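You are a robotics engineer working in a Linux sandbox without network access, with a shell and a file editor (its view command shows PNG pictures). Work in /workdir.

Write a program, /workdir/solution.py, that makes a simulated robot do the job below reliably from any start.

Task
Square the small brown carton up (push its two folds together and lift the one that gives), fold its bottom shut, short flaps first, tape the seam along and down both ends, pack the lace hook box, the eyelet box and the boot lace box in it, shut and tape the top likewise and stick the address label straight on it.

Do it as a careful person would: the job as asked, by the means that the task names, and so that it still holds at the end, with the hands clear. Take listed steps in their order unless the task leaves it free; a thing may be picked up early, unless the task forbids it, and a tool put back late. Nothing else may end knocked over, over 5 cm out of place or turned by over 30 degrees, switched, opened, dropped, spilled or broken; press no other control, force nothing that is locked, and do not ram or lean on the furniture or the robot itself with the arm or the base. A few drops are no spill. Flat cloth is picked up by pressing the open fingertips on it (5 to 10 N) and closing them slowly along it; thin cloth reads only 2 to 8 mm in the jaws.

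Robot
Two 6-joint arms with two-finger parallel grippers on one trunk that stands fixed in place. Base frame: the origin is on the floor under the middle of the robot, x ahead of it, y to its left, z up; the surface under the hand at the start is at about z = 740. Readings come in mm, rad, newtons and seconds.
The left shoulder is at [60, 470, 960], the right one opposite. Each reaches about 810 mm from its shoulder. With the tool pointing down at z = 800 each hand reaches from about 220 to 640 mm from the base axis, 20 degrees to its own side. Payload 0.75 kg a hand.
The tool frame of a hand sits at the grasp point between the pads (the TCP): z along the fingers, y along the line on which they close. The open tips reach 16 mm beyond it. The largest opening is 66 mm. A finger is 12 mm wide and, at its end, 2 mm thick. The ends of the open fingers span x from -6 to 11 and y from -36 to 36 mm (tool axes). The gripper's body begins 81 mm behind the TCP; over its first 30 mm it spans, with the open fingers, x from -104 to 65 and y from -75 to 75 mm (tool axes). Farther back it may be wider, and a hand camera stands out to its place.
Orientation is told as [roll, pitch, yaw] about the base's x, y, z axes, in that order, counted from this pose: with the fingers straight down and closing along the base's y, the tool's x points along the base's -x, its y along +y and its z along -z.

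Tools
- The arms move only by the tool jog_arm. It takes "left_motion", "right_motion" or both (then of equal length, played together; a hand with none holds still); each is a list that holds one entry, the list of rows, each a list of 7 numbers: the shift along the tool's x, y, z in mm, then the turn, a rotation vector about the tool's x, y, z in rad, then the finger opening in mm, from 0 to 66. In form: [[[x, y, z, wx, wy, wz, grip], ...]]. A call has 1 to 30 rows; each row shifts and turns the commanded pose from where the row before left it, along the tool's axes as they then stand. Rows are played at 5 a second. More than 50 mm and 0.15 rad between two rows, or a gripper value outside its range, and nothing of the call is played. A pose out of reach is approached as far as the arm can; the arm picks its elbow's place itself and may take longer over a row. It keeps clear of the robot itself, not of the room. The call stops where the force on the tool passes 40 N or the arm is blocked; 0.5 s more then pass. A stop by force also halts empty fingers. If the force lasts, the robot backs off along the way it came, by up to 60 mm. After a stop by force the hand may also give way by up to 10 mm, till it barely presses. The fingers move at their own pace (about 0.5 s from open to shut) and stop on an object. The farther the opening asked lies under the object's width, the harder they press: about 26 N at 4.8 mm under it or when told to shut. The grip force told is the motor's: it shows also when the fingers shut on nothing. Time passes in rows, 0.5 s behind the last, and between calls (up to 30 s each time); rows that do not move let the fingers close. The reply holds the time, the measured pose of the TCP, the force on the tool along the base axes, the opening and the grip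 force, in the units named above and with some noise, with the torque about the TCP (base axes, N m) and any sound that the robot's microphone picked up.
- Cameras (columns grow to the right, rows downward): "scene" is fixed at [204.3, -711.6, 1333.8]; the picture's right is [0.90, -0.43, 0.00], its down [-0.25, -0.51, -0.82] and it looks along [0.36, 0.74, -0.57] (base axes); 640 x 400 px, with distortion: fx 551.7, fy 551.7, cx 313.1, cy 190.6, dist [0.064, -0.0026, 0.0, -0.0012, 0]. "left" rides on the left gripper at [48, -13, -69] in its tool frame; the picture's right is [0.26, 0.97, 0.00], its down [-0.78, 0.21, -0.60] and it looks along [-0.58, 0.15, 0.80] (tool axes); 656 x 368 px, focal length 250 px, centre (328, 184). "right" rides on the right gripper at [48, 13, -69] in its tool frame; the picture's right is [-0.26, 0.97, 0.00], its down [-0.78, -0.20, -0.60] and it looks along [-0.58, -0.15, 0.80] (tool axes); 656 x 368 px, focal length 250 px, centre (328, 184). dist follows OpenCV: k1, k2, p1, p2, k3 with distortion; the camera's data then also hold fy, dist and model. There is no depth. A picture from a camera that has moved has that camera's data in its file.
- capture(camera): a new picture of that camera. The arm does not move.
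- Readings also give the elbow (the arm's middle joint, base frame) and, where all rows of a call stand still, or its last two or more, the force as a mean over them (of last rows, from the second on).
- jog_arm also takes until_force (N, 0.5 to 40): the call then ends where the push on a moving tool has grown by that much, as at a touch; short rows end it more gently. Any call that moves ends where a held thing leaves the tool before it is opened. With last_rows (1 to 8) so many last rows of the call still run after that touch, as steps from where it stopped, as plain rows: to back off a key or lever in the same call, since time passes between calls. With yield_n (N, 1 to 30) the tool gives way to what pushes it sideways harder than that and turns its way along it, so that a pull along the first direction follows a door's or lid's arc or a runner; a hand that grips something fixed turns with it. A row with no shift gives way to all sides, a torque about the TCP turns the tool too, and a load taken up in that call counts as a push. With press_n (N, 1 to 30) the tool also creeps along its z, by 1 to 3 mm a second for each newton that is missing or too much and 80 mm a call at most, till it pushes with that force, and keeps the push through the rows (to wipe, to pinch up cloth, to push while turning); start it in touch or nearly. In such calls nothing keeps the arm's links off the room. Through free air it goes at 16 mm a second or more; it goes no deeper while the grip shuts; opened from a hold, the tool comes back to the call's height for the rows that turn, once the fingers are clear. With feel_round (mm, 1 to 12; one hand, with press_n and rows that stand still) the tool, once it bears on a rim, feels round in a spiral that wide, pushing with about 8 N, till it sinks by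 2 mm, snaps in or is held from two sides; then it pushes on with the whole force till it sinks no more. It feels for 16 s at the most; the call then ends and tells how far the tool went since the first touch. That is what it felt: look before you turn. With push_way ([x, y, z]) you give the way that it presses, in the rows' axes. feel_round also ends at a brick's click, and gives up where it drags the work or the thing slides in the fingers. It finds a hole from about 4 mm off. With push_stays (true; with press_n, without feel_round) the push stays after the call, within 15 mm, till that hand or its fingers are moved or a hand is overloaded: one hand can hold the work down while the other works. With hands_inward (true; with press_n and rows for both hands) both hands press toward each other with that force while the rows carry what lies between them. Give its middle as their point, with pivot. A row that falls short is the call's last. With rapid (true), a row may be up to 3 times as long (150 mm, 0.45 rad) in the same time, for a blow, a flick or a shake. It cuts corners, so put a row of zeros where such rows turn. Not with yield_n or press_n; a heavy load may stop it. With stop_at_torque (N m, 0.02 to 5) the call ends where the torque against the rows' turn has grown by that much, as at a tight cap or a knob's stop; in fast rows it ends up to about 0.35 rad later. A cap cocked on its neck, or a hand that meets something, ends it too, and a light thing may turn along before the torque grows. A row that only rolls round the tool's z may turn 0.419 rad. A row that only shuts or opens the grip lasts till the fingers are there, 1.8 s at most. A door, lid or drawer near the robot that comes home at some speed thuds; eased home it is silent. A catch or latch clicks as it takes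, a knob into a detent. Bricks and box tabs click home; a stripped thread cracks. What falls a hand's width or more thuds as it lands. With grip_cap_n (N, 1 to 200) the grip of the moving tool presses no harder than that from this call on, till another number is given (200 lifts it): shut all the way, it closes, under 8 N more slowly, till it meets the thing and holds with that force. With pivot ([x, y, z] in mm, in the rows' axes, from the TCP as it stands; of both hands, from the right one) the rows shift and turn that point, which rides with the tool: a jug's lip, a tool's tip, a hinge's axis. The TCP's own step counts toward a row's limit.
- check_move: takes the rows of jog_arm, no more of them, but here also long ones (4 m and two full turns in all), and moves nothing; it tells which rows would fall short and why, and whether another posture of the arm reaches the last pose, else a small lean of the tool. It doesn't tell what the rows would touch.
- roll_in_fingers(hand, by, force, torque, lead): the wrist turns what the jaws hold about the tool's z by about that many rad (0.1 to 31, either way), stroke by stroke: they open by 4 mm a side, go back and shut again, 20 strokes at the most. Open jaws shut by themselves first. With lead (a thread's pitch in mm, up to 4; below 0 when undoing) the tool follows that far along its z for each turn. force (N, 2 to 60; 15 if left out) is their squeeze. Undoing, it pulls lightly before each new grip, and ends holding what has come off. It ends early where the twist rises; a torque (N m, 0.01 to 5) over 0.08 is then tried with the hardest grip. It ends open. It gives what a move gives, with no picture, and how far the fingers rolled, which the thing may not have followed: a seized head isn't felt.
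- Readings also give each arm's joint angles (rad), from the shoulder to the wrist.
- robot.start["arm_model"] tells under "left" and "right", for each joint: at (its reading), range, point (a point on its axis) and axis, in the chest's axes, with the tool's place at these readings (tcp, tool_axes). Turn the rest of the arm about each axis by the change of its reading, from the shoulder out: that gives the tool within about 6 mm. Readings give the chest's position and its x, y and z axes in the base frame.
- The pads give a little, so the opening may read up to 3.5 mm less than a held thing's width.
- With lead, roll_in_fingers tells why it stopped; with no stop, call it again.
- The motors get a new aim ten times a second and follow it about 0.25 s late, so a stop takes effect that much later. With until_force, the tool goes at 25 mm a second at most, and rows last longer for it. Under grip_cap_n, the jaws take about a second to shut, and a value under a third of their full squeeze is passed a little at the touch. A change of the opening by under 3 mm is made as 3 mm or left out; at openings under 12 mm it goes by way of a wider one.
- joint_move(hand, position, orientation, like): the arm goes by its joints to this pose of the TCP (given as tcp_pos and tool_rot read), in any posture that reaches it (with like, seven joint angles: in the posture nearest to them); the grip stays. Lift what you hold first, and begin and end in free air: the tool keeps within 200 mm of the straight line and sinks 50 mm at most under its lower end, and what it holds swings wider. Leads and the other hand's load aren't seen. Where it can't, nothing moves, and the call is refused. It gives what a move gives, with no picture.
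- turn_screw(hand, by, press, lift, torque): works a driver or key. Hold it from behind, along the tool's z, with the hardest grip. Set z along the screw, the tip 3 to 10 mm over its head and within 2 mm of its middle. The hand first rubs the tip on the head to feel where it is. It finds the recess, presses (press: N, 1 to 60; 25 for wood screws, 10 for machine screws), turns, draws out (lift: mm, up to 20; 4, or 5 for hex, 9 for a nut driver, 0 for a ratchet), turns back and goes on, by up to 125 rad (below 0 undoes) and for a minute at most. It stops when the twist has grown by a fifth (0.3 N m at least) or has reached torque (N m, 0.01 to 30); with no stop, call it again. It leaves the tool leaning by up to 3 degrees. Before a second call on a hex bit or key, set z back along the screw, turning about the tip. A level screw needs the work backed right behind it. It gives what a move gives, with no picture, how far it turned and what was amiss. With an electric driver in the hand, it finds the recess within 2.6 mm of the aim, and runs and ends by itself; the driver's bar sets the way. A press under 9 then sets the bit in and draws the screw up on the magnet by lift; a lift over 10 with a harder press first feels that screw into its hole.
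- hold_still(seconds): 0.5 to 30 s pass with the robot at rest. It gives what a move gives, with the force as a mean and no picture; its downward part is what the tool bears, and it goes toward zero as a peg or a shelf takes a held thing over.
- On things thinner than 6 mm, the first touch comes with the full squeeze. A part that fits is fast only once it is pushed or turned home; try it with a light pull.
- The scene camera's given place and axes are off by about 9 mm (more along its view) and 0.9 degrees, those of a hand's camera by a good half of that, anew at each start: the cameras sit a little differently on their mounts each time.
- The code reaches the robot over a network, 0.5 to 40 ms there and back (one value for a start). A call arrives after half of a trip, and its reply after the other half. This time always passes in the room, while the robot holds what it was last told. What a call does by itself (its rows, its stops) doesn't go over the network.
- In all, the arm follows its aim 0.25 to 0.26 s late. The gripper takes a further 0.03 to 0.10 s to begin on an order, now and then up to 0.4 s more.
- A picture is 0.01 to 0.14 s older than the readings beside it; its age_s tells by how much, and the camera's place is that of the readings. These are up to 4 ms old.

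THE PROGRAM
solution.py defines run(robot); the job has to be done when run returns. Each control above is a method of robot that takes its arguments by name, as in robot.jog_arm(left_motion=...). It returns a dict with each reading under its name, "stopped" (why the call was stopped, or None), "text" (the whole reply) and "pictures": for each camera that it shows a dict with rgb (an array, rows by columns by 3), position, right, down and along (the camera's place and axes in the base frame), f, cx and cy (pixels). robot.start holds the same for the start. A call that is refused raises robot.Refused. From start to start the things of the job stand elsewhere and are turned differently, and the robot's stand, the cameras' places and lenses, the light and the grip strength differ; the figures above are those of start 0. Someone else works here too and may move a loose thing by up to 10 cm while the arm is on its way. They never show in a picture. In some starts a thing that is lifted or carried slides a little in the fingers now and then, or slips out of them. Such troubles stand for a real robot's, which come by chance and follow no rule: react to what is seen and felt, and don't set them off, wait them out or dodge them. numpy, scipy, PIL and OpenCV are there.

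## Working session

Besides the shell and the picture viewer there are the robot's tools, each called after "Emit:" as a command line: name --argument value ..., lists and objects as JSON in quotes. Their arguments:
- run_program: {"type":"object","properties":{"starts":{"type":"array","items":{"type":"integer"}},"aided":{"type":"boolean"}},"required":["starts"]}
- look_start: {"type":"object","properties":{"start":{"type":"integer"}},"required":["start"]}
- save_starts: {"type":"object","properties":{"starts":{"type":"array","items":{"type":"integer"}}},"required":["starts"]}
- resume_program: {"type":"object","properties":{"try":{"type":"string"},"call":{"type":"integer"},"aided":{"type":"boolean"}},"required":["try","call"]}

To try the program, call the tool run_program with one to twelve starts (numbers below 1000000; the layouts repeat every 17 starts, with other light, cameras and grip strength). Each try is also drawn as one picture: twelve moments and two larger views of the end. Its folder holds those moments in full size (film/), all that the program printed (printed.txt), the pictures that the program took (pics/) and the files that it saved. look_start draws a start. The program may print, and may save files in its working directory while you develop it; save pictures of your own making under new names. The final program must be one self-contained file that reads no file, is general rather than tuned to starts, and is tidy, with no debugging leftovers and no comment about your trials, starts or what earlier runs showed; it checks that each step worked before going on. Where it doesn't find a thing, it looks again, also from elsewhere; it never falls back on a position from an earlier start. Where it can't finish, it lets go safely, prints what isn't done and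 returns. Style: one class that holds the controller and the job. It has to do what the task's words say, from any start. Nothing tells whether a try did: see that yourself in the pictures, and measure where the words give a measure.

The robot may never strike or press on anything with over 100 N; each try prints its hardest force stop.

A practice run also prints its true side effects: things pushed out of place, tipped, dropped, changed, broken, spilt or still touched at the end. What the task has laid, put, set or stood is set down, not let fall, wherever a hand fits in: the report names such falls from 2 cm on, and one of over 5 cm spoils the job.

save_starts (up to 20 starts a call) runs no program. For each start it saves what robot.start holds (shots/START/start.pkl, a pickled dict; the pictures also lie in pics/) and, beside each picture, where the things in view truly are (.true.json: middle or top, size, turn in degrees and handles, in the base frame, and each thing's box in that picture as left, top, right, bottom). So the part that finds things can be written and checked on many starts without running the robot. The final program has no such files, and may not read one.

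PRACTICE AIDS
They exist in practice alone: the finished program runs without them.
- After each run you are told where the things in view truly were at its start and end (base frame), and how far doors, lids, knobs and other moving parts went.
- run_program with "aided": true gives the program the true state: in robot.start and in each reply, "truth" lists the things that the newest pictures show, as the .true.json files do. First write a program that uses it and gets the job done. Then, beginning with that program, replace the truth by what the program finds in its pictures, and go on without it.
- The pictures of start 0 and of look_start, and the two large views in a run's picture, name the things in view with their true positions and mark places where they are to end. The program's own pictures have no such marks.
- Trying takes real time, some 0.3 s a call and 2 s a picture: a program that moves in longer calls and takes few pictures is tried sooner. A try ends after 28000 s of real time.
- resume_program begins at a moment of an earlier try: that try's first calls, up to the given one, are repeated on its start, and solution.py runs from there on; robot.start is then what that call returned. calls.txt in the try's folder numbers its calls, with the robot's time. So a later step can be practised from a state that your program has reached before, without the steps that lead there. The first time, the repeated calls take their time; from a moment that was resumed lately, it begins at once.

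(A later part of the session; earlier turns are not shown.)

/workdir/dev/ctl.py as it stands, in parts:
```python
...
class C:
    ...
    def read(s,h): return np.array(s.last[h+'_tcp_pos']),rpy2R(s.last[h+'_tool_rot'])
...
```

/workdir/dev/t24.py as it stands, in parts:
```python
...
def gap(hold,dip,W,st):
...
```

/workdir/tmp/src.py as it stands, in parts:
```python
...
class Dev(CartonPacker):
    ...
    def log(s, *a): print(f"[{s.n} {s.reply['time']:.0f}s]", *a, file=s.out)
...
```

```bash
cd /workdir && cat > dev/t25.py <<'EOF'
import re,sys,glob,numpy as np
for d in sorted(glob.glob('runs/08[5-9]_*')+glob.glob('runs/09*')):
    try: L=open(d+'/log.txt').read()
    except: continue
    m=re.search(r'===== stand(.*?)(=====|END)',L,re.S)
    if not m: continue
    s=m.group(1); ch=re.findall(r'choose right \((-?\d+), (\d+), ([\d.]+), array\(\[([^\]]*)\]',s)
    me=re.findall(r'measure carton .*? to \[([^\]]*)\].*?W ([\d.]+)',s)
    Ws=re.findall(r'\.(\w+):\d+ .*W ([\d.]+)',s)
    if not ch or not me: continue
    at=np.array(me[0][0].split(),float); h,dip,e,sp=ch[-1]; sp=np.array(sp.replace(',',' ').split(),float)
    lv=lambda a: np.array([np.cos(np.radians(a)),np.sin(np.radians(a))])
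    yaw=at[2]+180; cr=at[:2]+50.5*lv(yaw+90); end=sp[:2]+71.75*lv(sp[2]-90); e=float(e)
    rise=40*lv(yaw-90)*(1-e)+e*(end-cr)
    print(d[5:],at,h,dip,e,sp[:3],'rise u %.0f v %.0f'%(rise@lv(at[2]),rise@lv(yaw-90)),'W',me[0][1],'->',[w for _,w in Ws],'fit',me[-1][0].split()[3],me[-1][1])
EOF
python3 dev/t25.py
```

```text
085_start1 [ 362.3 -152.7  -81.9   89.6] 20 27 0.3 [ 350. -185.   92.] rise u 11 v 60 W 91.9 -> ['91.0', '90.9', '90.7', '90.2', '89.6', '86.6', '86.6', '86.7', '86.5', '86.5', '86.5', '86.5', '86.5', '86.3', '86.0', '86.0'] fit 84.7 86.0
085_start8 [ 389.4 -106.7  -87.6   92.1] 20 27 0.3 [ 350. -185.   92.] rise u 23 v 52 W 92.2 -> ['91.2', '91.1', '87.0', '87.0', '87.1', '87.1', '87.0', '86.4', '86.4', '86.4', '86.4'] fit 85.1 86.4
088_start11 [413.  -90.  -93.   91.6] 0 27 0.3 [ 350. -185.   92.] rise u 28 v 47 W 92.2 -> ['91.9', '93.0', '89.3', '89.2', '88.9', '88.8', '88.8', '88.8', '88.8', '88.8', '88.8'] fit 87.8 88.8
088_start12 [ 440.3 -201.6  -89.2   85.2] 0 12 0.3 [ 350. -185.   92.] rise u -6 v 38 W 88.9 -> ['88.8', '87.5', '87.5', '87.5', '87.5', '87.5', '87.5', '87.5', '87.3', '87.2', '87.2', '86.4', '86.2'] fit 86.2 86.2
088_start27 [ 386.1 -166.8 -112.6   91.8] 0 27 0.3 [ 350. -185.   92.] rise u 0 v 55 W 92.2 -> ['92.2', '92.5', '90.7', '90.7', '90.2', '90.0', '89.9', '89.8', '89.7', '89.7', '89.7', '89.7'] fit 89.6 89.7
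088_start34 [459.2 -82.6 -88.4  91.8] 0 12 0.3 [ 350. -185.   92.] rise u 30 v 31 W 92.2 -> ['92.2', '89.2', '89.2', '89.2', '89.2', '89.2', '89.2', '89.2', '89.2', '89.2', '89.2', '89.2', '89.2', '89.1'] fit 87.8 89.1
088_start4 [ 418.1 -163.7  -95.5   87.5] 0 27 0.3 [ 350. -185.   92.] rise u 6 v 45 W 92.1 -> ['92.0', '91.5', '91.7', '91.3', '89.6'] fit 81.9 82.8
089_start11 [416.8 -95.1 -93.4  92.3] 0 27 0.3 [ 350. -185.   92.] rise u 26 v 46 W 92.2 -> ['91.8', '92.4', '89.0', '88.9', '88.7', '88.7', '88.6', '88.5', '88.5', '88.5', '88.5'] fit 87.7 88.5
089_start12 [ 445.  -210.5  -90.9   85.7] 0 12 0.3 [ 350. -185.   92.] rise u -8 v 36 W 89.4 -> ['89.6', '88.4', '88.4', '88.4', '88.4', '88.4', '88.4', '88.4', '88.2', '87.8', '87.8', '87.7', '85.0', '84.9'] fit 84.6 84.9
089_start16 [ 357.5 -233.4  -89.9   89.5] 20 27 0.3 [ 360. -195.   92.] rise u -12 v 65 W 91.2 -> ['90.4', '90.2', '90.0', '89.1', '89.4', '92.5', '93.4', '93.5', '95.4', '95.4', '95.2', '95.1'] fit 95.1 95.1
089_start19 [ 418.8 -170.   -91.2   90. ] 0 27 0.3 [ 350. -185.   92.] rise u 4 v 44 W 92.2 -> ['91.8', '90.8', '90.7', '89.9', '87.9', '87.9', '87.9', '87.9', '87.9', '87.9', '87.7', '87.5', '87.6', '87.6'] fit 89.9 87.6
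089_start20 [ 403.7 -226.   -83.4   92.5] 0 27 0.3 [ 350. -185.   92.] rise u -12 v 50 W 91.5 -> ['91.0', '90.8', '90.6', '89.9', '90.8', '89.5', '89.2', '87.4', '87.2', '87.2', '87.1', '87.0', '86.7', '86.7', '86.7', '86.7'] fit 86.9 86.7
089_start23 [ 371.8 -159.4  -73.7   88.2] 0 27 0.3 [ 350. -185.   92.] rise u 11 v 56 W 90.5 -> ['90.0', '89.7', '90.0', '87.6', '87.4', '87.1', '87.1', '87.1', '86.9', '86.9'] fit 84.8 86.9
089_start26 [ 430.5 -202.4 -112.1   87.8] 0 12 0.3 [ 350. -185.   92.] rise u -5 v 38 W 89.6 -> ['89.8', '88.6', '88.6', '88.6', '88.6', '88.6', '88.6', '88.6', '88.6', '88.6', '88.6', '88.5', '88.5'] fit 89.1 88.5
089_start27 [ 388.4 -167.  -112.5   91.5] 0 27 0.3 [ 350. -185.   92.] rise u 0 v 54 W 92.2 -> ['91.9', '91.8', '92.3', '90.6', '90.6', '90.3', '90.1', '90.0', '89.9', '89.8', '89.8', '89.9', '89.8'] fit 90.2 89.8
089_start32 [ 427.6 -187.1  -81.1   90.5] 0 20 0.3 [ 350. -185.   92.] rise u -2 v 42 W 91.1 -> ['90.5', '89.1', '89.1', '89.1', '89.1', '89.1', '89.1', '89.1', '89.1', '89.1', '89.1', '89.1', '89.1', '89.1', '89.1'] fit 90. 89.1
089_start4 [ 416.3 -181.6  -95.7   97.3] 0 27 0.3 [ 350. -185.   92.] rise u 0 v 45 W 92.0 -> ['91.8', '91.8', '92.1', '90.2', '90.2', '90.2', '90.2', '90.0', '89.8', '89.7', '89.7', '89.7', '89.7'] fit 89. 89.7
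089_start7 [412.4 -62.4 -97.   91.9] 0 27 0.3 [ 350. -185.   92.] rise u 35 v 50 W 91.6 -> ['91.3', '90.9', '88.0', '88.0', '88.0', '88.0', '88.0', '88.0', '88.0', '87.7', '87.6', '87.9', '88.0'] fit 86.8 88.0
089_start8 [ 388.6 -122.3  -86.9   90.3] 20 27 0.3 [ 350. -185.   92.] rise u 19 v 52 W 90.6 -> ['89.8', '89.2', '89.0', '87.9', '84.5', '84.5', '84.5', '84.6', '84.6', '84.6', '84.2', '84.2', '84.2', '84.2'] fit 82.5 84.2
090_start101 [ 362.8 -235.7  -93.5   90.1] 20 27 0.3 [ 360. -195.   92.] rise u -14 v 63 W 90.8 -> ['90.0', '89.4', '88.2', '86.2', '86.3', '86.3', '86.0', '86.1', '86.4', '86.3', '86.1', '86.8', '86.8'] fit 85.6 86.8
090_start102 [455.4 -80.5 -88.1  90. ] 0 12 0.3 [ 350. -185.   92.] rise u 30 v 32 W 92.2 -> ['92.0', '89.6', '89.6', '89.6', '89.6', '89.6', '89.6', '89.6', '89.6', '89.6', '89.6', '89.6'] fit 89.6 89.6
090_start103 [ 353.1 -148.7  -83.5   90.1] 20 27 0.3 [ 350. -185.   92.] rise u 12 v 62 W 92.2 -> ['91.2', '90.8', '90.7', '90.1', '87.9', '87.9', '87.9', '87.3', '87.0', '87.5', '87.6', '87.6', '87.5', '87.3', '87.3'] fit 85.6 87.3
090_start104 [ 399.8 -161.7  -95.5   90.4] 0 27 0.3 [ 350. -185.   92.] rise u 6 v 50 W 91.8 -> ['91.3', '91.5', '88.6', '88.6', '88.6', '88.6', '88.2', '88.2', '88.2', '88.2'] fit 89.6 88.2
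090_start105 [ 405.4 -232.6  -87.9   94.7] 0 27 0.3 [ 350. -185.   92.] rise u -15 v 49 W 92.1 -> ['91.9', '91.6', '91.5', '90.0', '90.1', '90.2', '90.2', '90.1', '90.1', '90.1', '90.1', '90.1'] fit 88.5 90.1
090_start107 [ 401.1 -144.4  -92.    87.6] 0 27 0.3 [ 350. -185.   92.] rise u 11 v 50 W 89.9 -> ['89.7', '89.6', '88.9', '88.7', '86.6', '86.6', '86.3', '84.8', '84.7', '84.5', '84.5', '84.5', '84.7', '84.7'] fit 84.3 84.7
090_start109 [414.3 -56.5 -96.3  92. ] 0 27 0.3 [ 350. -185.   92.] rise u 37 v 50 W 92.2 -> ['92.0', '91.2', '89.9', '87.3', '87.3', '87.3', '87.3', '87.3', '87.4', '87.4', '87.0', '87.0', '87.0', '87.1'] fit 87. 87.1
090_start111 [ 422.3 -206.8 -116.2   86.7] 0 12 0.3 [ 350. -185.   92.] rise u -6 v 40 W 90.5 -> ['90.1', '89.4', '89.4', '89.4', '89.4', '89.4', '89.4', '89.3', '89.1', '88.8', '88.5'] fit 90.2 88.5
090_start113 [423.1 -81.8 -94.3  90.9] 0 27 0.3 [ 350. -185.   92.] rise u 30 v 45 W 91.2 -> ['90.9', '90.6', '89.6', '89.3', '89.5', '86.6', '86.6', '86.6', '86.6', '86.6', '86.6', '86.6', '86.6', '86.3', '86.2', '86.2', '86.2'] fit 86.3 86.2
090_start115 [ 386.2 -154.   -89.4   88.6] 20 27 0.3 [ 350. -185.   92.] rise u 9 v 54 W 89.6 -> ['89.0', '88.7', '84.6', '84.7', '84.7', '84.3', '84.1', '84.1', '84.2', '83.9', '83.8'] fit 82.8 83.8
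090_start116 [ 425.8 -166.8 -107.4   88.5] 0 20 0.3 [ 350. -185.   92.] rise u 5 v 43 W 88.2 -> ['87.4', '85.5', '85.5', '85.5', '85.5', '85.5', '85.5', '85.5', '85.5', '85.6'] fit 85.3 85.6
090_start117 [ 408.1 -162.5  -69.1   84.9] 0 20 0.3 [ 350. -185.   92.] rise u 7 v 45 W 88.6 -> ['87.8', '86.2', '86.2', '86.2', '86.2', '86.2', '86.2', '86.2', '86.2', '86.1', '86.1', '86.1'] fit 85.4 86.1
091_start119 [461.2 -80.6 -94.8  86.2] 0 12 0.3 [ 350. -185.   92.] rise u 31 v 34 W 92.2 -> ['92.3', '89.7', '89.7', '89.7', '89.7', '89.6', '89.4', '89.4', '89.4', '89.4', '89.3'] fit 89. 89.3
091_start123 [ 367.7 -179.6  -96.1   91.4] 35 27 0.3 [ 350. -185.   92.] rise u -1 v 59 W 92.2 -> ['91.5', '91.0', '90.9', '89.4', '89.4', '89.4', '89.5', '89.5', '89.5', '89.5', '89.5'] fit 89.4 89.5
091_start124 [ 403.6 -154.3  -92.9   91.6] 0 27 0.3 [ 350. -185.   92.] rise u 8 v 49 W 92.2 -> ['92.1', '91.8', '91.3', '90.9', '91.6', '90.3', '90.1', '89.5', '89.4', '89.1', '89.2', '89.3', '88.7', '88.7'] fit 87.6 88.7
091_start125 [ 368.4 -149.6  -73.8   85.5] 0 27 0.3 [ 350. -185.   92.] rise u 14 v 56 W 89.7 -> ['88.4', '88.4', '85.2', '85.2', '85.2', '85.2', '85.2', '85.2', '85.1', '85.1'] fit 82.7 85.1
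091_start126 [427.2 -63.8 -95.6  93.6] 0 20 0.3 [ 350. -185.   92.] rise u 36 v 45 W 92.2 -> ['91.8', '88.8', '88.8', '88.8', '88.8', '88.8', '88.6', '88.6', '88.6', '88.6', '88.6'] fit 87.7 88.6
091_start127 [ 389.6 -107.3  -87.6   90.5] 20 27 0.3 [ 350. -185.   92.] rise u 23 v 52 W 92.2 -> ['91.5', '91.4', '91.0', '90.3', '87.5', '87.5', '87.5', '87.6', '87.9', '87.9', '87.9', '87.9'] fit 86.6 87.9
091_start128 [ 440.7 -199.4 -113.1   89. ] 0 12 0.3 [ 350. -185.   92.] rise u -2 v 36 W 89.6 -> ['89.5', '88.4', '88.3', '88.3', '88.3', '88.3', '88.3', '88.3', '88.3', '88.2', '88.2', '88.2'] fit 87.6 88.2
091_start129 [ 412.2 -163.4 -110.3   86.1] 0 20 0.3 [ 350. -185.   92.] rise u 4 v 48 W 89.6 -> ['89.8', '88.6', '88.6', '88.6', '88.6', '88.6', '88.6', '88.6', '88.6', '88.6', '88.6', '88.6', '88.6', '88.6'] fit 88.7 88.6
091_start130 [418.  -90.9 -91.   92.8] 0 27 0.3 [ 350. -185.   92.] rise u 27 v 45 W 92.2 -> ['91.9', '91.7', '91.9', '88.9', '88.9', '88.9', '88.9', '88.6', '88.3', '88.2', '88.3', '88.3', '88.3', '88.3'] fit 87.8 88.3
091_start131 [ 452.8 -199.7  -91.2   90.8] 0 12 0.3 [ 350. -185.   92.] rise u -5 v 34 W 92.2 -> ['92.0', '90.0', '90.0', '90.0', '90.0', '90.0', '90.0', '90.0', '90.0', '90.0', '89.7', '89.6', '89.5', '89.1', '88.8'] fit 88.3 88.8
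091_start132 [ 389.6 -119.1  -79.    88.8] 0 27 0.3 [ 350. -185.   92.] rise u 21 v 49 W 89.2 -> ['88.9', '88.3', '88.1', '75.3', '75.4', '75.5', '76.3', '76.9'] fit 75.8 76.9
091_start134 [ 397.3 -133.2  -67.1   84.4] 0 27 0.3 [ 350. -185.   92.] rise u 16 v 44 W 88.7 -> ['87.9', '87.7', '87.7', '83.9', '83.9', '83.4', '82.7', '82.7', '83.3', '82.4', '82.1', '82.1', '82.1', '82.1', '82.1'] fit 81.4 82.1
```

```bash
cd /workdir && for d in 091_start134 091_start132 091_start125 091_start124 090_start116; do echo == $d; awk '/===== square/,/===== stand/' runs/$d/log.txt | grep -E 'open_carton|wait' | tail -6 | cut -c1-200; done
```

```text
== 091_start134
[137 254s]    .open_carton:1169  R tip[442.9 -248.8 888.3] m[3.6 -3.5 5 ] F[3 -3 18] w39.4 g0.0 TRUE [ 393. -158.  742.] -67.0 tilt 0 W 82.3 {}
[138 255s]    .open_carton:1171  L tip[358.5 -55.6 752.1] m[-0.6 -1.4 -1.9] F[ 6 -12 -8] R tip[442.9 -248.8 888.3] m[3.7 -3.5 5 ] F[-0 -4 17] w39.4 g0.1 TRUE [ 393. -158.  742.] -67.0 tilt 0 W 82.0 {}
[140 260s]    .open_carton:1173  R tip[396.8 -136.2 855.3] m[3.3 0.2 2.6] F[-10 -8  2] TRUE [ 392. -150.  742.] -67.0 tilt 0 W 132.1 {}
[141 290s]    .wait 0.0 40.0 0.1 TRUE [ 392. -148.  742.] -67.0 tilt 0 W 132.4 {}
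[142 293s]    .open_carton:1175  R tip[449.8 -261.8 897.4] m[3.5 0.5 0.9] F[-10 -2 -0] TRUE [ 390. -144.  742.] -67.0 tilt 0 W 88.7 {}
[143 294s]    .open_carton:1177  R tip[448.5 -263  937.9] m[2.2 -0.8 1.5] F[-1 -0 -7] 
== 091_start132
[169 330s]    .open_carton:1169  R tip[415.3 -222.7 887.5] m[4 -0.8 4.2] F[5 -1 23] w39.0 g0.0 TRUE [ 394. -125.  743.] -79.0 tilt 1 W 83.4 {}
[170 330s]    .open_carton:1171  L tip[373.9 -15.3 749.8] m[-0.8 1.3 -3.7] F[12 -12 -8] R tip[415.5 -223  887.6] m[4.1 -1.1 4.3] F[0 -2 20] w39.2 g0.1 TRUE [ 394. -125.  742.] -79.0 tilt 0 W 82.8 {}
[172 335s]    .open_carton:1173  R tip[392.2 -105.9 854.7] m[3.2 0.1 2 ] F[-8 -8 3] TRUE [ 391. -117.  742.] -79.0 tilt 0 W 132.0 {}
[173 366s]    .wait 0.0 40.0 0.0 TRUE [ 392. -116.  742.] -78.0 tilt 0 W 132.8 {}
[174 369s]    .open_carton:1175  R tip[416.4 -240.6 895.7] m[1.6 -0.6 -0.8] F[13 5 -2] TRUE [ 390. -113.  742.] -79.0 tilt 0 W 89.2 {}
[175 370s]    .open_carton:1177  R tip[417.9 -240.2 935.2] m[3.1 -0.2 -1.3] F[0 1 -7] 
== 091_start125
[127 236s]    .open_carton:1169  R tip[402.6 -262.9 890.4] m[1.6 -1.8 7.1] F[0 -3 21] w39.2 g0.0 TRUE [ 372. -170.  742.] -74.0 tilt 0 W 83.8 {}
[128 236s]    .open_carton:1171  L tip[339.7 -65.4 751.2] m[-2.8 -2.4 -2 ] F[ 7 -10 -10] R tip[402.7 -263.1 890.4] m[1.7 -2  7.1] F[0 -3 21] w39.2 g0.1 TRUE [ 372. -170.  742.] -74.0 tilt 0 W 83.4 {}
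[130 242s]    .open_carton:1173  R tip[368.8 -148.9 856.9] m[1.3 -1.1 4.3] F[-8 -7 3] TRUE [ 370. -163.  742.] -74.0 tilt 0 W 132.7 {}
[131 272s]    .wait 0.0 39.8 0.1 TRUE [ 370. -161.  742.] -74.0 tilt 0 W 133.2 {}
[132 275s]    .open_carton:1175  R tip[404.9 -279.3 899.7] m[-1.3 -0.6 3.2] F[6 4 -2] TRUE [ 369. -158.  742.] -74.0 tilt 0 W 89.7 {}
[133 276s]    .open_carton:1177  R tip[406.7 -280.5 938.5] m[0.4 -1.8 2.1] F[1 -0 -8] 
== 091_start124
[114 221s]    .open_carton:1169  R tip[399.3 -253.3 890.8] m[2.1 2.4 7.5] F[2 -2 29] w38.6 g0.0 TRUE [ 407. -159.  742.] -92.0 tilt 0 W 84.0 {}
[115 221s]    .open_carton:1171  L tip[405.6 -47.4 748.7] m[-0.6 0.7 -3.5] F[12 -13 -9] R tip[399.4 -253.6 890.8] m[2.2 2.1 7.5] F[-2 -2 27] w38.6 g0.2 TRUE [ 407. -159.  742.] -92.0 tilt 0 W 83.4 {}
[117 226s]    .open_carton:1173  R tip[403.1 -138  853.4] m[0.7 -0.2 0.7] F[-8 -7 4] TRUE [ 408. -159.  742.] -92.0 tilt 0 W 134.8 {}
[118 257s]    .wait 0.0 39.9 0.1 TRUE [ 409. -157.  742.] -92.0 tilt 0 W 135.0 {}
[119 260s]    .open_carton:1175  R tip[395.2 -272.8 895.2] m[-1.3 1.3 -1.2] F[11 5 -3] TRUE [ 407. -158.  742.] -92.0 tilt 0 W 92.2 {}
[120 261s]    .open_carton:1177  R tip[396.3 -274.3 935.3] m[-0.1 -0.2 -1.1] F[-0 1 -7] 
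== 090_start116
[125 234s]    .open_carton:1155  R tip[396.8 -267.5 889.6] m[1.8 -0.8 6.3] F[1 -0 22] w39.1 g0.1 TRUE [ 425. -169.  742.] -108.0 tilt 0 W 81.1 {}
[126 234s]    .open_carton:1157  L tip[456.1 -66.7 756.4] m[0.7 0.2 3 ] F[14 -15 -8] R tip[396.6 -268.1 889.5] m[1.7 -1.3 6.2] F[3 -1 20] w39.2 g0.0 TRUE [ 426. -169.  742.] -108.0 tilt 0 W 80.6 {}
[128 239s]    .open_carton:1159  R tip[433.3 -156.5 857.9] m[3.7 -2.6 5.2] F[-10 -9  2] TRUE [ 427. -168.  742.] -108.0 tilt 0 W 131.5 {'leftB': 3}
[129 270s]    .wait 0.0 40.0 0.0 TRUE [ 428. -166.  742.] -107.0 tilt 0 W 132.0 {'leftB': 3}
[130 273s]    .open_carton:1161  R tip[390.8 -285  899.2] m[1.3 -0.6 2.7] F[12 5 -4] TRUE [ 426. -164.  742.] -108.0 tilt 0 W 88.2 {}
[131 274s]    .open_carton:1163  R tip[390.6 -288.1 939.6] m[1 -3.7 3.1] F[0 1 -8] 
```

```bash
cd /workdir && cat dev/t20.py | head -30; python3 dev/t20.py 091 2>&1 | cut -c1-220 | head -50; python3 dev/t20.py 090 2>&1 | cut -c1-220 | head -50
```

```text
import sys,glob,re
for d in sorted(glob.glob('/workdir/runs/'+sys.argv[1]+'*')):
    t0=0;out=[]
    for l in open(d+'/calls.txt'):
        p=l.split(); t=float(p[1])
        if p[3]=='joint_move' and t-t0>5: out.append(f'{p[0]}:{t-t0:.0f}s')
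        t0=t
    n=len(re.findall('out of reach,',open(d+'/log.txt').read()))
    print(d[-3:],n,' '.join(out))
119 7 
123 6 
124 0 
125 1 
126 7 
127 0 
128 3 
129 8 
130 6 
131 2 
132 1 
134 0 
101 7 
102 4 397:18s
103 8 
104 6 
105 2 
107 3 
109 1 
111 3 
113 3 
115 1 
116 1 
117 0 
```

```bash
cd /workdir && cat dev/t21.py | head -30; cat dev/t18.py | head -30;  python3 dev/t21.py 091 2>&1 | cut -c1-250 | head -60
```

```text
import pickle,numpy as np,glob,re,sys
np.set_printoptions(precision=0,suppress=True,linewidth=200)
for d in sorted(glob.glob('/workdir/runs/'+sys.argv[1]+'*')):
    T=pickle.load(open(d+'/trace.pkl','rb')); stage=''
    for l in open(d+'/log.txt'):
        if '=====' in l: stage=l.split()[-1]
        if 'out of reach,' in l:
            n=int(l[1:].split()[0]); t=[t for t in T if t['n']==n]
            m=re.search(r'(left|right) hand out of reach[^(]*\((row \d+): ([^;]*);.*?short by ([^)]*)',l)
            print(d[-3:],n,stage,m[1][0],m[2],m[3][-22:],m[4][:20].replace(' and',''),*[(x['who'],x['rows']) for x in t[:1]],*[np.degrees(x['q']) for x in t[:1]],*[np.degrees(x['cmd']) for x in t[:1]])
import sys,re,glob,numpy as np
for d in sorted(glob.glob('/workdir/runs/'+sys.argv[1]+'*')):
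    out=[]; cur=None
    for l in open(d+'/log.txt'):
        m=re.search(r'^\[(\d+) .*\.(\w+):\d+ .*ROLLER\[([^]]*)\] turned\[([^]]*)\]',l)
        if 'TROUBLE tape' in l and cur is not None: cur.append('!'+l.split('TROUBLE')[1][7:28].strip())
        if 'heard' in l and cur is not None: cur.append(re.search(r'heard: ([a-z, ]*)',l).group(1).replace('rip','r').replace('snap','S').replace(', ',''))
        if not m: continue
        ro=np.array(m[3].split(),float); tu=np.array(m[4].split(),float)
        if m[2]=='fetch_gun': cur=[f'{m[1]} d{tu[1]:.0f}']; out.append(cur); seen=set()
        elif cur is not None:
            k=(m[2],ro[0]>0)
            if k not in seen and m[2] in('start_tape','round_near_edge'): cur.append(f'[{ro[1]:.0f} d{tu[1]:.0f}]'); seen.add(k)
            if m[2]=='roll_on_wall' : cur.append(f'{ro[1]:.0f}/{ro[2]:.0f}')
    for c in out: print(d[-3:],' '.join(c))
119 438 tape1 r row 3 pose from this posture 16.0 mm 0.07 rad ('sweep', 6) [  4. -20. 136.  43.   4.   1.] [  4. -20. 136.  41.   4.   3.]
119 782 tape2 r row 4 (1 is at the shoulder) 5.0 mm 0.035 rad ('sweep', 18) [ -2. -40. 122. -46.  -0. 110.] [ -2. -40. 122. 143.   0. -79.]
119 784 tape2 r row 1 (1 is at the shoulder) 7.0 mm 0.105 rad ('sweep', 19) [ -2. -40. 122. -47.  -0. 111.] [ -2. -40. 122. 140.   0. -76.]
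119 786 tape2 r row 1 (1 is at the shoulder) 7.0 mm 0.105 rad ('sweep', 16) [ -2. -40. 122. -48.  -0. 113.] [  -2.  -40.  122. -149.    0. -146.]
119 788 tape2 r row 1 (1 is at the shoulder) 16.0 mm 0.14 rad ('sweep', 18) [ -2. -40. 122. -51.  -0. 115.] [ -2. -40. 122. 156.   0. -91.]
119 789 tape2 r row 1 (1 is at the shoulder) 13.0 mm 0.017 ra ('play', 6) [  -6.  -40.  119. -105.   -6.  171.] [  -6.  -40.  119. -105.   -6.  172.]
119 856 tape2 r row 4 (1 is at the shoulder) 11.0 mm 0.052 ra ('sweep', 30) [ -27.  -32.  134. -161.   -7.  171.] [ -27.  -32.  134. -161.   -7.  171.]
123 74 survey r row 26  meet the robot's body 12.0 mm 0.07 rad ('sweep', 49) [109. -33. 155. -46.  67. 116.] [109. -33. 155. -46.  67. 116.]
123 76 survey r row 2  meet the robot's body 18.0 mm 0.052 ra ('sweep', 3) [109. -31. 152. -45.  68. 114.] [109. -31. 152. -45.  68. 114.]
123 297 tape1 r row 4 (1 is at the shoulder) 5.0 mm 0.035 rad ('sweep', 23) [ -18.  -45.  114. -176.  -12.  176.] [ -18.  -45.  114. -175.  -12.  176.]
123 299 tape1 r row 1 (1 is at the shoulder) 10.0 mm 0.035 ra ('sweep', 27) [ -18.  -46.  114. -170.  -10.  174.] [ -18.  -46.  114. -170.  -10.  173.]
123 302 tape1 r row 5  meet the robot's body 20.0 mm 0.087 ra ('sweep', 29) [-100.  -53.  103.  -64.  -63.  155.] [-101.  -53.  104.  -64.  -64.  155.]
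123 343 tape1 r row 2 pose from this posture 5.0 mm 0.035 rad ('sweep', 7) [-30. -19. 142.  28.   6. -21.] [-30. -19. 142.  27.   6. -20.]
125 430 tape1 r row 3 pose from this posture 11.0 mm 0.07 rad ('sweep', 6) [  1. -17. 141. -34.   4.  91.] [  1. -17. 141. -34.   4.  91.]
126 418 tape1 r row 3 pose from this posture 16.0 mm 0.122 ra ('sweep', 6) [-13. -18. 145.  16.   3.  -6.] [-13. -18. 145.  16.   3.  -6.]
126 420 tape1 r row 1 pose from this posture 12.0 mm 0.105 ra ('sweep', 10) [-13. -17. 145.  21.   3. -12.] [-13. -17. 145.  22.   3. -14.]
126 422 tape1 r row 1 pose from this posture 12.0 mm 0.122 ra ('sweep', 10) [-13. -17. 145.  23.   3. -14.] [ -13.  -17.  145. -156.   -3.  165.]
126 424 tape1 r row 1 pose from this posture 29.0 mm 0.122 ra ('sweep', 12) [-13. -17. 145.  27.   2. -19.] [ -13.  -17.  145. -154.   -2.  162.]
126 426 tape1 r row 1 pose from this posture 25.0 mm 0.105 ra ('sweep', 9) [-14. -17. 145.  29.   1. -21.] [ -14.  -17.  145. -153.   -1.  161.]
126 428 tape1 r row 1 pose from this posture 10.0 mm 0.122 ra ('sweep', 12) [-14. -17. 145.  28.   1. -21.] [ -14.  -17.  145. -159.   -1.  166.]
126 858 tape2 r row 2 pose from this posture 4.0 mm 0.035 rad ('sweep', 15) [-17.  -5. 135. -98.  -4.  88.] [-17.  -5. 135. -98.  -4.  88.]
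128 667 tape2 r row 5 (1 is at the shoulder) 10.0 mm 0.07 rad ('sweep', 19) [  18.  -31.   98.  165.  -11. -175.] [  18.  -31.   98.  165.  -11. -175.]
128 669 tape2 r row 1 (1 is at the shoulder) 13.0 mm 0.087 ra ('sweep', 28) [  19.  -30.   97.  166.  -10. -173.] [  19.  -30.   97.  167.  -10. -173.]
128 671 tape2 r row 1 (1 is at the shoulder) 19.0 mm 0.122 ra ('sweep', 25) [  19.  -30.   97.  168.   -9. -172.] [  20.  -30.   97.  166.   -9. -171.]
129 63 survey r row 24  meet the robot's body 11.0 mm 0.052 ra ('sweep', 30) [109. -45. 136. -49.  85. -71.] [109. -45. 136. -49.  85. -71.]
129 65 survey r row 1  meet the robot's body 18.0 mm 0.105 ra ('sweep', 7) [109. -45. 136. -49.  84. -71.] [109. -45. 136. -49.  84. -71.]
129 67 survey r row 1  meet the robot's body 14.0 mm 0.122 ra ('sweep', 7) [109. -45. 136. -49.  84. -71.] [109. -45. 136. -49.  84. -71.]
129 69 survey r row 1  meet the robot's body 19.0 mm 0.0 rad ('sweep', 7) [109. -45. 136. -49.  84. -71.] [109. -45. 136. -49.  84. -71.]
129 311 tape1 r row 4 (1 is at the shoulder) 10.0 mm 0.07 rad ('sweep', 23) [  19.  -33.   91.  162.   -9. -176.] [  19.  -33.   91.  163.   -9. -177.]
129 313 tape1 r row 2 (1 is at the shoulder) 31.0 mm 0.14 rad ('sweep', 33) [  19.  -33.   91.  163.   -4. -172.] [  19.  -33.   91.  160.   -4. -170.]
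129 315 tape1 r row 1 pose from this posture 11.0 mm 0.07 rad ('sweep', 28) [  19.  -33.   91.  164.   -2. -171.] [  19.  -33.   91.  166.   -2. -174.]
129 641 tape2 r row 3 (1 is at the shoulder) 9.0 mm 0.035 rad ('sweep', 14) [  17.  -30.  117.  164.   -4. -108.] [  17.  -30.  117.  163.   -4. -107.]
130 357 tape1 r row 2  meet the robot's body 9.0 mm 0.0 rad ('play', 2) [ 11.  44. 159.   7. -86.   9.] [ 11.  44. 159.   7. -86.   9.]
130 829 tape2 r row 5 (1 is at the shoulder) 6.0 mm 0.035 rad ('sweep', 8) [   1.  -27.  152.  174.    8. -148.] [   1.  -27.  152.  174.    8. -147.]
130 831 tape2 r row 1 (1 is at the shoulder) 11.0 mm 0.07 rad ('sweep', 18) [   1.  -27.  152.  174.    6. -149.] [   1.  -27.  152.  174.    6. -150.]
130 833 tape2 r row 1 (1 is at the shoulder) 21.0 mm 0.122 ra ('sweep', 21) [   0.  -27.  152.  176.    5. -151.] [   0.  -27.  152.  178.    5. -153.]
130 835 tape2 r row 1 pose from this posture 9.0 mm 0.052 rad ('sweep', 18) [  -1.  -27.  152.  175.    2. -151.] [  -1.  -27.  152.  173.    2. -149.]
130 840 tape2 r row 1 pose from this posture 24.0 mm 0.105 ra ('sweep', 16) [  -1.  -28.  152.  174.    1. -150.] [  -1.  -28.  152.  175.    1. -151.]
131 409 tape1 r row 3  meet the robot's body 4.0 mm 0.105 rad ('play', 3) [-27. -78. 153.  67. 100.  26.] [-28. -78. 153.  67. 102.  26.]
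131 610 turn l row 2  meet the robot's body 9.0 mm 0.0 rad ('play', 3) [ 83.  38. 108.  50. -57. -28.] [ 83.  38. 108.  50. -57. -28.]
132 310 crease1 r row 1 pose from this posture 0.0 mm 0.07 rad ('fingers', 7) [ 47.  23.  89.   4.  62. -64.] [ 47.  23.  89.   4.  62. -64.]
```

```bash
cd /workdir && python3 dev/t18.py 091 | cut -c1-230; python3 dev/t18.py 090 | cut -c1-230; sed -n 412,432p runs/091_start126/calls.txt | cut -c1-200; grep -E '^\[(41[4-9]|42[0-9]) ' runs/091_start126/log.txt | cut -c1-330
```

```text
119 290 d0 [7 d2] 9/-54 r 8/-50 r -4/-20 r rr r rr rr [18 d4] !the right arm cannot S
119 398 d2 [9 d2] 12/-45 r 12/-41 r r -1/-11 r r r rr r [-6 d0] -4/-21 r -4/-20 r -7/-51 S
119 779 d0 !the right arm did not
119 853 d-1 [-5 d-1] r -3/-48 r -5/-12 r r rr r rr [-9 d-1] -11/-17 -12/-18 r -11/-20 r -15/-49 rS
123 294 d-1 [-6 d-1] r -5/-44 r r -12/-12 r rr r r rr [-6 d-1] r -5/-31 r -2/-62 S !the move was stopped !the tape gun was not !the tape gun was not !the tape gun was not
124 283 d-2 [-8 d-2] r -7/-48 r -14/-13 r rr r rr r [-11 d-2] -11/-17 -10/-18 r -11/-18 r -11/-48 S
125 280 d-0 [0 d0] 1/-56 r 1/-51 r -3/-22 r rr r rr r [4 d1] Sr 10/-37 r 13/-61 S !the tape does not run
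125 391 d-1 [-5 d-1] r -4/-47 r -9/-16 r rr r rr r [-6 d-1] -4/-14 -5/-14 r -6/-15 r -8/-44 S thud
126 306 d3 !there is no free way
126 372 d1 [-1 d-2] -2/-49 -3/-45 -3/-45 r -3/-46 r -8/-19 r rr r rr rr [7 d-1] r -0/-21 3/-24 r 2/-22 r 2/-54 S !the right arm did not thud
126 855 d1 [4 d1] r 4/-42 r 3/-6 r rr r r rr [-0 d-0] 4/-24 r 2/-24 r -0/-52 SrSrS
127 283 d-6 !the move was stopped
127 336 d1 [23 d4] 24/-52 20/-46 20/-45 18/-46 18/-46 17/-46 r 21/-55 34/-55 34/-50 31/-24 36/-23 49/-23 46/-21 40/-26 14/-26 22/-22 22/-27 6/-26 r 10/-25 r S r r rr r [7 d2] r r !the right arm cannot rS
127 473 d2 !there is no room for
127 545 d3 !there is no room for
128 319 d2 [9 d2] 9/-47 r 8/-41 r 2/-12 r rr rr r rr [3 d-0] 9/-28 r 7/-29 r 6/-55 S
128 663 d3 [13 d3] r 14/-42 r 10/-6 r rr rr r rr [3 d1] 3/-24 3/-24 r 5/-22 r 2/-52 SrS
129 307 d-0 [1 d-0] r 0/-42 r -7/-8 r rr r rr r [-4 d-1] -4/-18 -4/-18 r -4/-18 r -6/-48 S
129 638 d2 [14 d2] r 16/-37 r 9/1 r rr r rr rr [5 d-0] 5/-19 5/-19 r 7/-19 r 3/-52 S
130 308 d-0 [-2 d-1] r -7/-50 r -10/-17 r r rr rr rr [-9 d-2] -8/-23 -7/-23 r -6/-23 r -12/-54 S !the move was stopped
130 698 d0 [17 d4] 22/-44 18/-42 18/-43 16/-42 16/-42 r 16/-42 r 7/-12 S [-112 d-32] -113/10 -115/15 -115/20 -116/24 -117/30 -118/35 -113/-1 -96/-1 -104/31 -99/0 -125/-2 -133/30 -127/-1 -142/-2 -148/32 -143/-1 -82/-3 -89/34 -83/-0
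131 289 d1 [17 d3] r 15/-46 r -0/-12 S [-100 d-23] -112/6 -110/10 -113/17 -112/21 -114/26 -115/32 -112/-20 -117/-18 -104/28 -111/-9 -114/-7 -116/28 -122/-13 -133/-14 -143/25 -137/-12 -71/-2 -95/28 -79/-5 -113/-52 -61/-16 -75/-25 -
131 483 d-1 [-4 d-1] -5/-47 -5/-45 -6/-46 r -7/-45 r -7/-18 r r rr r rr [4 d-1] r 1/-27 r 7/-49 S
101 351 d-0 [0 d-0] r -1/-46 rr -4/-13 r rrr rr [-2 d-1] r -2/-24 -5/-36 !the move was stopped r S
101 678 d-0 [1 d0] r 1/-44 r r -1/-9 r rrr rr [-3 d-1] r -5/-24 rSr -6/-54 S
102 292 d0 [20 d4] 20/-56 19/-53 20/-53 r 6/-54 r 4/-23 r rrr rr [20 d6] 20/-17 19/-17 19/-17 20/-17 20/-16 21/-16 22/-9 23/-5 18/16 !the tape did not stic rS
102 394 d1 [-117 d-36] -119/-11 -120/-8 -120/-9 -120/-10 -118/-10 -118/-8 -118/-7 !the right arm cannot
102 488 d2 [11 d2] 12/-46 r 11/-43 r -4/-15 r rrr rr [6 d2] 9/-21 r 8/-20 r r 6/-52 S thud !the move was stopped !there is no room for
103 308 d-6 !the move was stopped
103 364 d0 [-2 d0] r -4/-46 rr -11/-12 r rrr rr [-5 d-0] -2/-23 -3/-24 r -4/-23 r -7/-52 S
103 682 d-1 [-5 d-0] r -0/-46 r -4/-11 r rrr rr [-12 d-1] -11/-22 -12/-22 r -13/-22 -16/-53 -15/-54 -18/-54 -19/-54 -22/-52 -22/-51 !the tape did not stic S
104 298 d0 [-1 d0] r 0/-42 rr -8/-12 r rrr rr [-11 d-1] -3/-26 r -3/-25 r -5/-56 S
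104 645 d0 [1 d1] r 1/-42 r r -0/-9 r rrr rr [-6 d0] r -5/-26 rSr -8/-56 S
105 306 d-0 [1 d-0] r -4/-48 rr -12/-16 r rrr rr [-5 d-1] -7/-16 -5/-15 r -4/-14 r -9/-44 S
107 286 d-0 [-2 d-0] r -1/-44 r -18/-13 -18/-8 -20/-8 -20/-10 -20/-10 -20/-10 !the tape did not stic S
107 381 d1 [1 d0] r 3/-46 r -10/-14 r
109 286 d-0 [-12 d-4] -9/-45 -10/-41 -11/-42 -10/-40 r -10/-42 r -14/-16 r rrr rrr [0 d-1] r 5/-31 r 7/-54 S
111 284 d1 [-4 d1] r -1/-47 r rr -6/-18 r rrr rr [-4 d-0] -5/-23 -4/-25 r -5/-24 r -5/-55 S
111 654 d1 [11 d3] r 12/-50 rr 9/-15 S [21 d5] 22/-32 22/-33 23/-31 24/-31 23/-30 22/-24 22/-22 23/-15 21/-11 !the tape did not stic !there is no room for !there is no room for !there is no room for
113 328 d1 [3 d1] r 1/-46 r r -11/-15 r rrr rr [1 d0] 2/-18 1/-18 r -0/-17 r -4/-48 S !there is no room for !there is no room for !there is no room for !there is no room for
115 365 d0 [6 d1] r 3/-41 rr -12/-11 r rrrr rr [3 d0] 2/-11 3/-11 r 4/-12 r 2/-42 S !the move was stopped !the long flaps are no !the long flaps are no !the long flaps are no !the long flaps are no
116 287 d0 [-4 d-1] r -1/-46 r rr -4/-14 r rrr rr [0 d-1] -1/-21 1/-21 r -0/-22 r -2/-52 S
116 613 d1 [5 d1] r 6/-44 rr 3/-10 r rrr rr [-1 d-0] 1/-23 r -2/-24 r -6/-52 SrSrSrS
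117 329 d0 [5 d1] r 4/-42 r rr -7/-9 r rrr rr [6 d-0] 5/-24 4/-24 r 5/-25 r -1/-54 S
117 702 d1 [3 d1] r 5/-36 r -6/2 r rrr rr [-2 d-1] -3/-26 -6/-26 -4/-26 r -5/-27 rSr -12/-59 S
412 847.4 s jog_arm
413 849.5 s jog_arm
414 850.8 s jog_arm
415 852.6 s jog_arm
416 856.5 s jog_arm
417 857.8 s jog_arm
418 858.7 s jog_arm
419 859.5 s jog_arm
420 860.5 s jog_arm
421 861.4 s jog_arm
422 862.2 s jog_arm
423 863.5 s joint_move
424 867.0 s jog_arm
425 868.5 s jog_arm
426 869.2 s jog_arm
427 870.2 s jog_arm
428 871.1 s jog_arm
429 871.8 s jog_arm
430 872.7 s jog_arm
431 873.5 s jog_arm
432 874.2 s jog_arm
[414 851s]    .finish_tape:1544  L tip[318.6 -99.6 924.8] m[0.2 1.8 -2.3] F[-0 5 -2] ROLLER[-149.9  3.6  29.3] turned[-0.8 -0.5 -6.3] axle[-0.7 1 ] 
[418 858s]   !! jog_arm ["right hand out of reach, approached as far as the arm can: row 3 (row 3: the arm can't take that pose from this posture; short by 16.0 mm and 0.122 rad)"] [ 2.1 -4.9 -3.4] [ 0.  -1.2  2.8]
[420 859s]   !! jog_arm ["right hand out of reach, approached as far as the arm can: row 1 (row 1: the arm can't take that pose from this posture; short by 12.0 mm and 0.105 rad)"] [ 1.2 -4.6 -3.1] [-0.3 -0.8  2.7]
[422 860s]   !! jog_arm ["right hand out of reach, approached as far as the arm can: row 1 (row 1: the arm can't take that pose from this posture; short by 12.0 mm and 0.122 rad)"] [ 1.4 -4.9 -4.3] [-1.1 -2.5  3.2]
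[424 860s]   !! jog_arm ["right hand out of reach, approached as far as the arm can: row 1 (row 1: the arm can't take that pose from this posture; short by 29.0 mm and 0.122 rad)"] [ 1.6 -5.1 -3.3] [-2.1 -0.7 -0.7]
[424 860s] TROUBLE tape1 the right arm did not get to its place @shut_and_tape>return_gun>travel
[426 861s]   !! jog_arm ["right hand out of reach, approached as far as the arm can: row 1 (row 1: the arm can't take that pose from this posture; short by 25.0 mm and 0.105 rad)"] [ 1.1 -5.5 -4. ] [ 5.5 -2.2 -1. ]
[428 862s]   !! jog_arm ["right hand out of reach, approached as far as the arm can: row 1 (row 1: the arm can't take that pose from this posture; short by 10.0 mm and 0.122 rad)"] [ 1.  -5.8 -3.4] [ 4.4  0.  -3.5]
```

```bash
cd /workdir && cat dev/t24.py; cat dev/t23.py | head -30; grep -E 'start_tape|roll_on|touch_wall|!!' runs/091_start131/log.txt | head -14 | cut -c1-330
```

```text
exec(open('/workdir/dev/mock.py').read())
s=Mock(2); s.stands(upturned_carton,np.r_[BOTTOM_SPOT,90,90,90,90,90],TABLE+FLAP+2*HIGH)
# hand as boxes (tool axes)
def handpts(W):
    B=[brick((-18,-75,-98),(18,75,-73)),brick((43,-21,-94),(66,-5,-71)),brick((-120,-25,-142),(-70,25,-100)),brick((-42,-35,-175),(20,35,-100))]
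    for sg in (1,-1): B.append(np.array([[x,sg*(W/2+y),z] for z,xs,ys in ((17,(-2,8),(0,2)),(-46,(-27,25),(0,26))) for x in xs for y in ys],float))
    t=np.linspace(0,1,9)
    return [np.vstack([(b[:,None]*k+b*(1-k)).reshape(-1,3) for k in t]) for b in B]
names='rail cam d405 body f+ f-'.split()
def gap(hold,dip,W,st):
    along,across,up,heading=hold
    axes=pointing(s.things['carton'].at[2]-90+heading,dip); p,_=tip_at(s.by_carton(along,across,up),axes,FINGERTIP+5*X)
    rp,R,_=s.rolling(*st); G=R@pointing(0,35-GUN_DROOP).T
    if len(st)>3: G=yawed(35)@spin(1,np.radians(st[2]))@UPRIGHT
    o=rp-G@GUN_GRIP; out=[]
    for part in GUN_BODY:
        best=(1e9,'')
        for n,P in zip(names,handpts(W)):
            loc=(p+P@axes.T-o)@G; lo,hi=part.min(0),part.max(0)
            if len(part)>8: e=np.c_[np.hypot(*(loc-GUN_ROLL)[:,:2].T)-52.5,np.abs(loc[:,2])-24]
            else: e=np.maximum(lo-loc,loc-hi)
            d=np.linalg.norm(np.maximum(e,0),axis=1)+np.minimum(e.max(1),0); best=min(best,(d.min(),n))
        out.append('%3.0f %-4s'%best)
    return ' '.join(out)
for hold,dip,W in [((-58,-2,0,-35),35,50),((-20,-2,0,-25),35,66),((-20,-2,0,-25),28,66),((-30,-2,0,-25),28,66),((-30,-2,0,-25),35,66),((-35,-2,0,-25),30,66),((-20,-2,0,-20),28,66),((-30,-2,0,-35),28,50)]:
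    print(hold,dip,W,'|',' | '.join(gap(hold,dip,W,st) for st in ((WALL,-45,78,-1),(WALL,-9,72,-1),(79,12,62,0,11),(85,12,64,0,11))))
exec(open('/workdir/dev/mock.py').read())
s=Mock(2); s.push_board(); s.square_up(); s.stand_up(); s.start_short_flaps(); s.crease_short_flaps(); s.shift_carton(BOTTOM_SPOT)
def gap(tag):
    a=s.arm['right']; th=a.held[1]; p,R=s.aim('right'); G=R@a.grasp[1].T; o=p-G@a.grasp[0]
    P,r=s.spheres('left',s.arm['left'].goal[None],s.arm['left'].grip); P=P[0]
    loc=(P-o)@G; out=[]
    for part in GUN_BODY:
        lo,hi=part.min(0),part.max(0)
        if len(part)>8: d=np.hypot(np.maximum(np.hypot(*(loc-GUN_ROLL)[:,:2].T)-52.5,0),np.maximum(np.abs(loc[:,2])-24,0))
        else: d=np.linalg.norm(np.maximum(np.maximum(lo-loc,loc-hi),0),axis=1)
        d=d-r; out.append(f'{d.min():.0f}(s{d.argmin()})')
    Q,q=s.spheres('right',a.goal[None],22); Q=Q[0][:33]; out.append('hand %.0f'%(np.linalg.norm(Q[:,None]-P,axis=2)-q[:33,None]-r).min())
    return out
old=s.move
def mv(*a,**k):
    old(*a,**k)
    if s.arm['right'].held and s.arm['right'].held[0]=='tape gun':
        f=sys._getframe(1); print(f.f_code.co_name,f.f_locals.get('station',''),list(k),gap(''))
s.move=mv
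s.shut_and_tape()
[217 503s]   !! jog_arm ['stopped in row 2 (right hand): the held thing left the tool; the commanded pose is now the measured one'] [ 1.5 -0.2  1.2] [-3.7 -1.8 -1.8]
[294 662s]    .start_tape:1503  L tip[348.3 -200.1 918.1] m[0.5 -0.8 3 ] F[-0 1 23] R tip[473.8 -102.2 870.1] m[0.4 1.7 0.6] F[-22 -12 -15] w21.6 g33.3 ROLLER[126.1 16.6 -42.4] turned[-1.3 3.2 0 ] axle[1.7 -2.8] 
[296 664s]   !! jog_arm ['heard: rip'] [ 0.3  1.1 23.5] [21.4 13.   0.1]
[296 664s]    .roll_on_wall:1487  L tip[348.4 -200.1 918.1] m[0.6 -0.7 3.1] F[0 1 24] R tip[453.1 -120.5 865.7] m[-0.4 -3 -3.4] F[21 13 0] w22.4 g33.3 ROLLER[115.6 14.7 -46.4] turned[1.7 3.1 4.4] axle[-2.2 -3.2] 
[297 665s]    .touch_wall:1495  L tip[348.4 -200.1 918.2] m[0.6 -0.7 3.1] F[-0 1 23] R tip[442.9 -124.7 868.9] m[-0.6 -0.3 -0.5] F[-14 -7 -17] w22.8 g32.7 ROLLER[115.6  5.9 -44.2] turned[-0.8 2.8 6.2] axle[-2.4 -2.9] TRUE [ 359.7 -175.4  861. ] -142.0 tilt 90 W 87.5 {'leftB': 92, 'frontB': 90, 'backB': 90, 'rightB': 94, 'frontT'
[298 667s]   !! jog_arm ['heard: rip'] [ 0.1 -0.2 23.5] [27.8 17.   6.1]
[298 667s]    .roll_on_wall:1487  L tip[348.6 -200.1 918.4] m[0.7 -0.8 3.3] F[0 -0 24] R tip[440.4 -127.3 899.3] m[-3.2 -3 -3.5] F[28 17 6] w23.0 g33.3 ROLLER[114.8 -0.1 -12.5] turned[-2.5 2.5 6.6] axle[-2.3 -2 ] TRUE [ 357.7 -174.6  862. ] -141.0 tilt 90 W 87.5 {'leftB': 92, 'frontB': 90, 'backB': 90, 'rightB': 94, 'frontT': 2}
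[299 669s]    .start_tape:1509  L tip[348.4 -200.1 918.2] m[0.6 -0.7 3.1] F[0 0 22] R tip[463.4 -112.8 903.4] m[0.2 -1.9 -2.1] F[20 11 5] w21.6 g33.1 ROLLER[119.7 -0.7 -10.6] turned[-1.9 2.8 0.6] axle[-2 -2] TRUE [ 357.7 -174.6  861. ] -141.0 tilt 90 W 87.5 {'leftB': 92, 'frontB': 90, 'backB': 90, 'rightB': 94, 'frontT': 2}
[300 670s]    .start_tape:1509  L tip[348.5 -200.1 918.2] m[0.7 -0.7 3.1] F[0 2 22] R tip[464.8 -111.6 933.1] m[1.6 -0.8 -1.4] F[15 9 5] w21.6 g33.1 ROLLER[120.9  0.8 19.4] turned[-0.9 2.8 0.4] axle[-2.6 -2.1] 
[301 672s]    .start_tape:1509  L tip[336.4 -205.1 918.2] m[-11.4 -5.8  3.1] F[-4 -3 23] R tip[439.8 -128.8 935.9] m[7.5 3.3 1.4] F[18 12 3] w21.6 g33.7 ROLLER[93.7 3.7 23.5] turned[-0.2 2.7 1.3] axle[-2.8 -2.1] 
[302 673s]    .roll_on_top:1483  L tip[334.2 -205.9 918.1] m[-13.7 -6.6  3 ] F[-6 -1 22] R tip[429.9 -138.2 923.3] m[7.2 0.5 0.3] F[-3 1 0] w22.6 g32.9 ROLLER[96.3 4.3 15 ] turned[2.3 3.2 5.6] axle[-5.9 -4 ] 
[303 674s]    .roll_on_top:1483  L tip[331.9 -206.9 918.1] m[-15.9 -7.5  3 ] F[-6 -4 22] R tip[427.3 -139.6 921.4] m[6.2 0.1 -1 ] F[-0 1 1] w22.6 g33.4 ROLLER[92.3 4.3 12.6] turned[2.3 3.1 5.4] axle[-6.2 -4 ] 
[304 675s]    .roll_on_top:1483  L tip[331.2 -207.2 918 ] m[-16.7 -7.8  2.9] F[-6 -3 22] R tip[426.8 -139.9 920.7] m[6.2 0.2 -1.6] F[-1 2 1] w22.4 g33.2 ROLLER[89.7 4.5 11.2] turned[2.8 3 4.7] axle[-6.5 -4 ] TRUE [ 357.7 -174.6  861. ] -141.0 tilt 90 W 87.5 {'leftB': 92, 'frontB': 90, 'backB': 90, 'rightB': 95, 'frontT': 2}
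[305 676s]    .roll_on_top:1483  L tip[338 -204.4 918.1] m[-9.8 -5  3 ] F[-2 -1 23] R tip[436.8 -133.1 932.9] m[4.4 -1 -1.6] F[14 8 2] w22.0 g33.3 ROLLER[95.4 2.7 21.9] turned[1.7 2.5 3 ] axle[-4.9 -2.9] 
```

```bash
cd /workdir && python3 - <<'EOF'
src=open('dev/t24.py').read().split('for hold,dip,W in')[0]
exec(src)
for hold,dip,W in [((-30,-2,0,-25),35,66),((-45,-2,0,-25),35,66),((-60,-2,0,-25),35,66),((-66,-2,0,-25),35,66),((-60,-2,0,-20),35,66),((-60,-2,0,-25),30,66)]:
    print(hold,dip,W,'|',' | '.join(gap(hold,dip,W,st) for st in ((82,20,63),(82,12,63,0,11),(82,20,70),(82,12,70,0,11),(90,20,72))))
EOF
```

```text
(-30, -2, 0, -25) 35 66 |  16 d405  15 rail -11 d405 |  13 d405   9 rail -11 d405 |  34 d405  18 rail  -9 rail |  32 d405  13 rail  -9 rail |  46 d405  22 rail  -5 rail
(-45, -2, 0, -25) 35 66 |  27 d405  19 rail  -6 rail |  24 d405  13 rail  -8 rail |  46 d405  24 rail  -2 rail |  43 d405  19 rail  -3 rail |  58 d405  30 rail   5 rail
(-60, -2, 0, -25) 35 66 |  37 d405  25 rail   2 rail |  35 d405  20 rail  -0 rail |  58 d405  32 rail   8 rail |  56 d405  27 rail   6 rail |  72 d405  40 rail  17 rail
(-66, -2, 0, -25) 35 66 |  42 d405  28 rail   6 rail |  39 d405  23 rail   3 rail |  63 d405  36 rail  13 rail |  61 d405  31 rail  11 rail |  77 d405  45 rail  22 rail
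(-60, -2, 0, -20) 35 66 |  42 d405  32 rail   8 rail |  39 d405  27 rail   5 rail |  63 d405  39 rail  16 rail |  61 d405  35 rail  13 rail |  76 d405  47 rail  24 rail
(-60, -2, 0, -25) 30 66 |  43 d405  32 rail   5 rail |  40 d405  27 rail   2 rail |  62 d405  38 rail  11 rail |  60 d405  33 rail   9 rail |  74 d405  45 rail  20 rail
```

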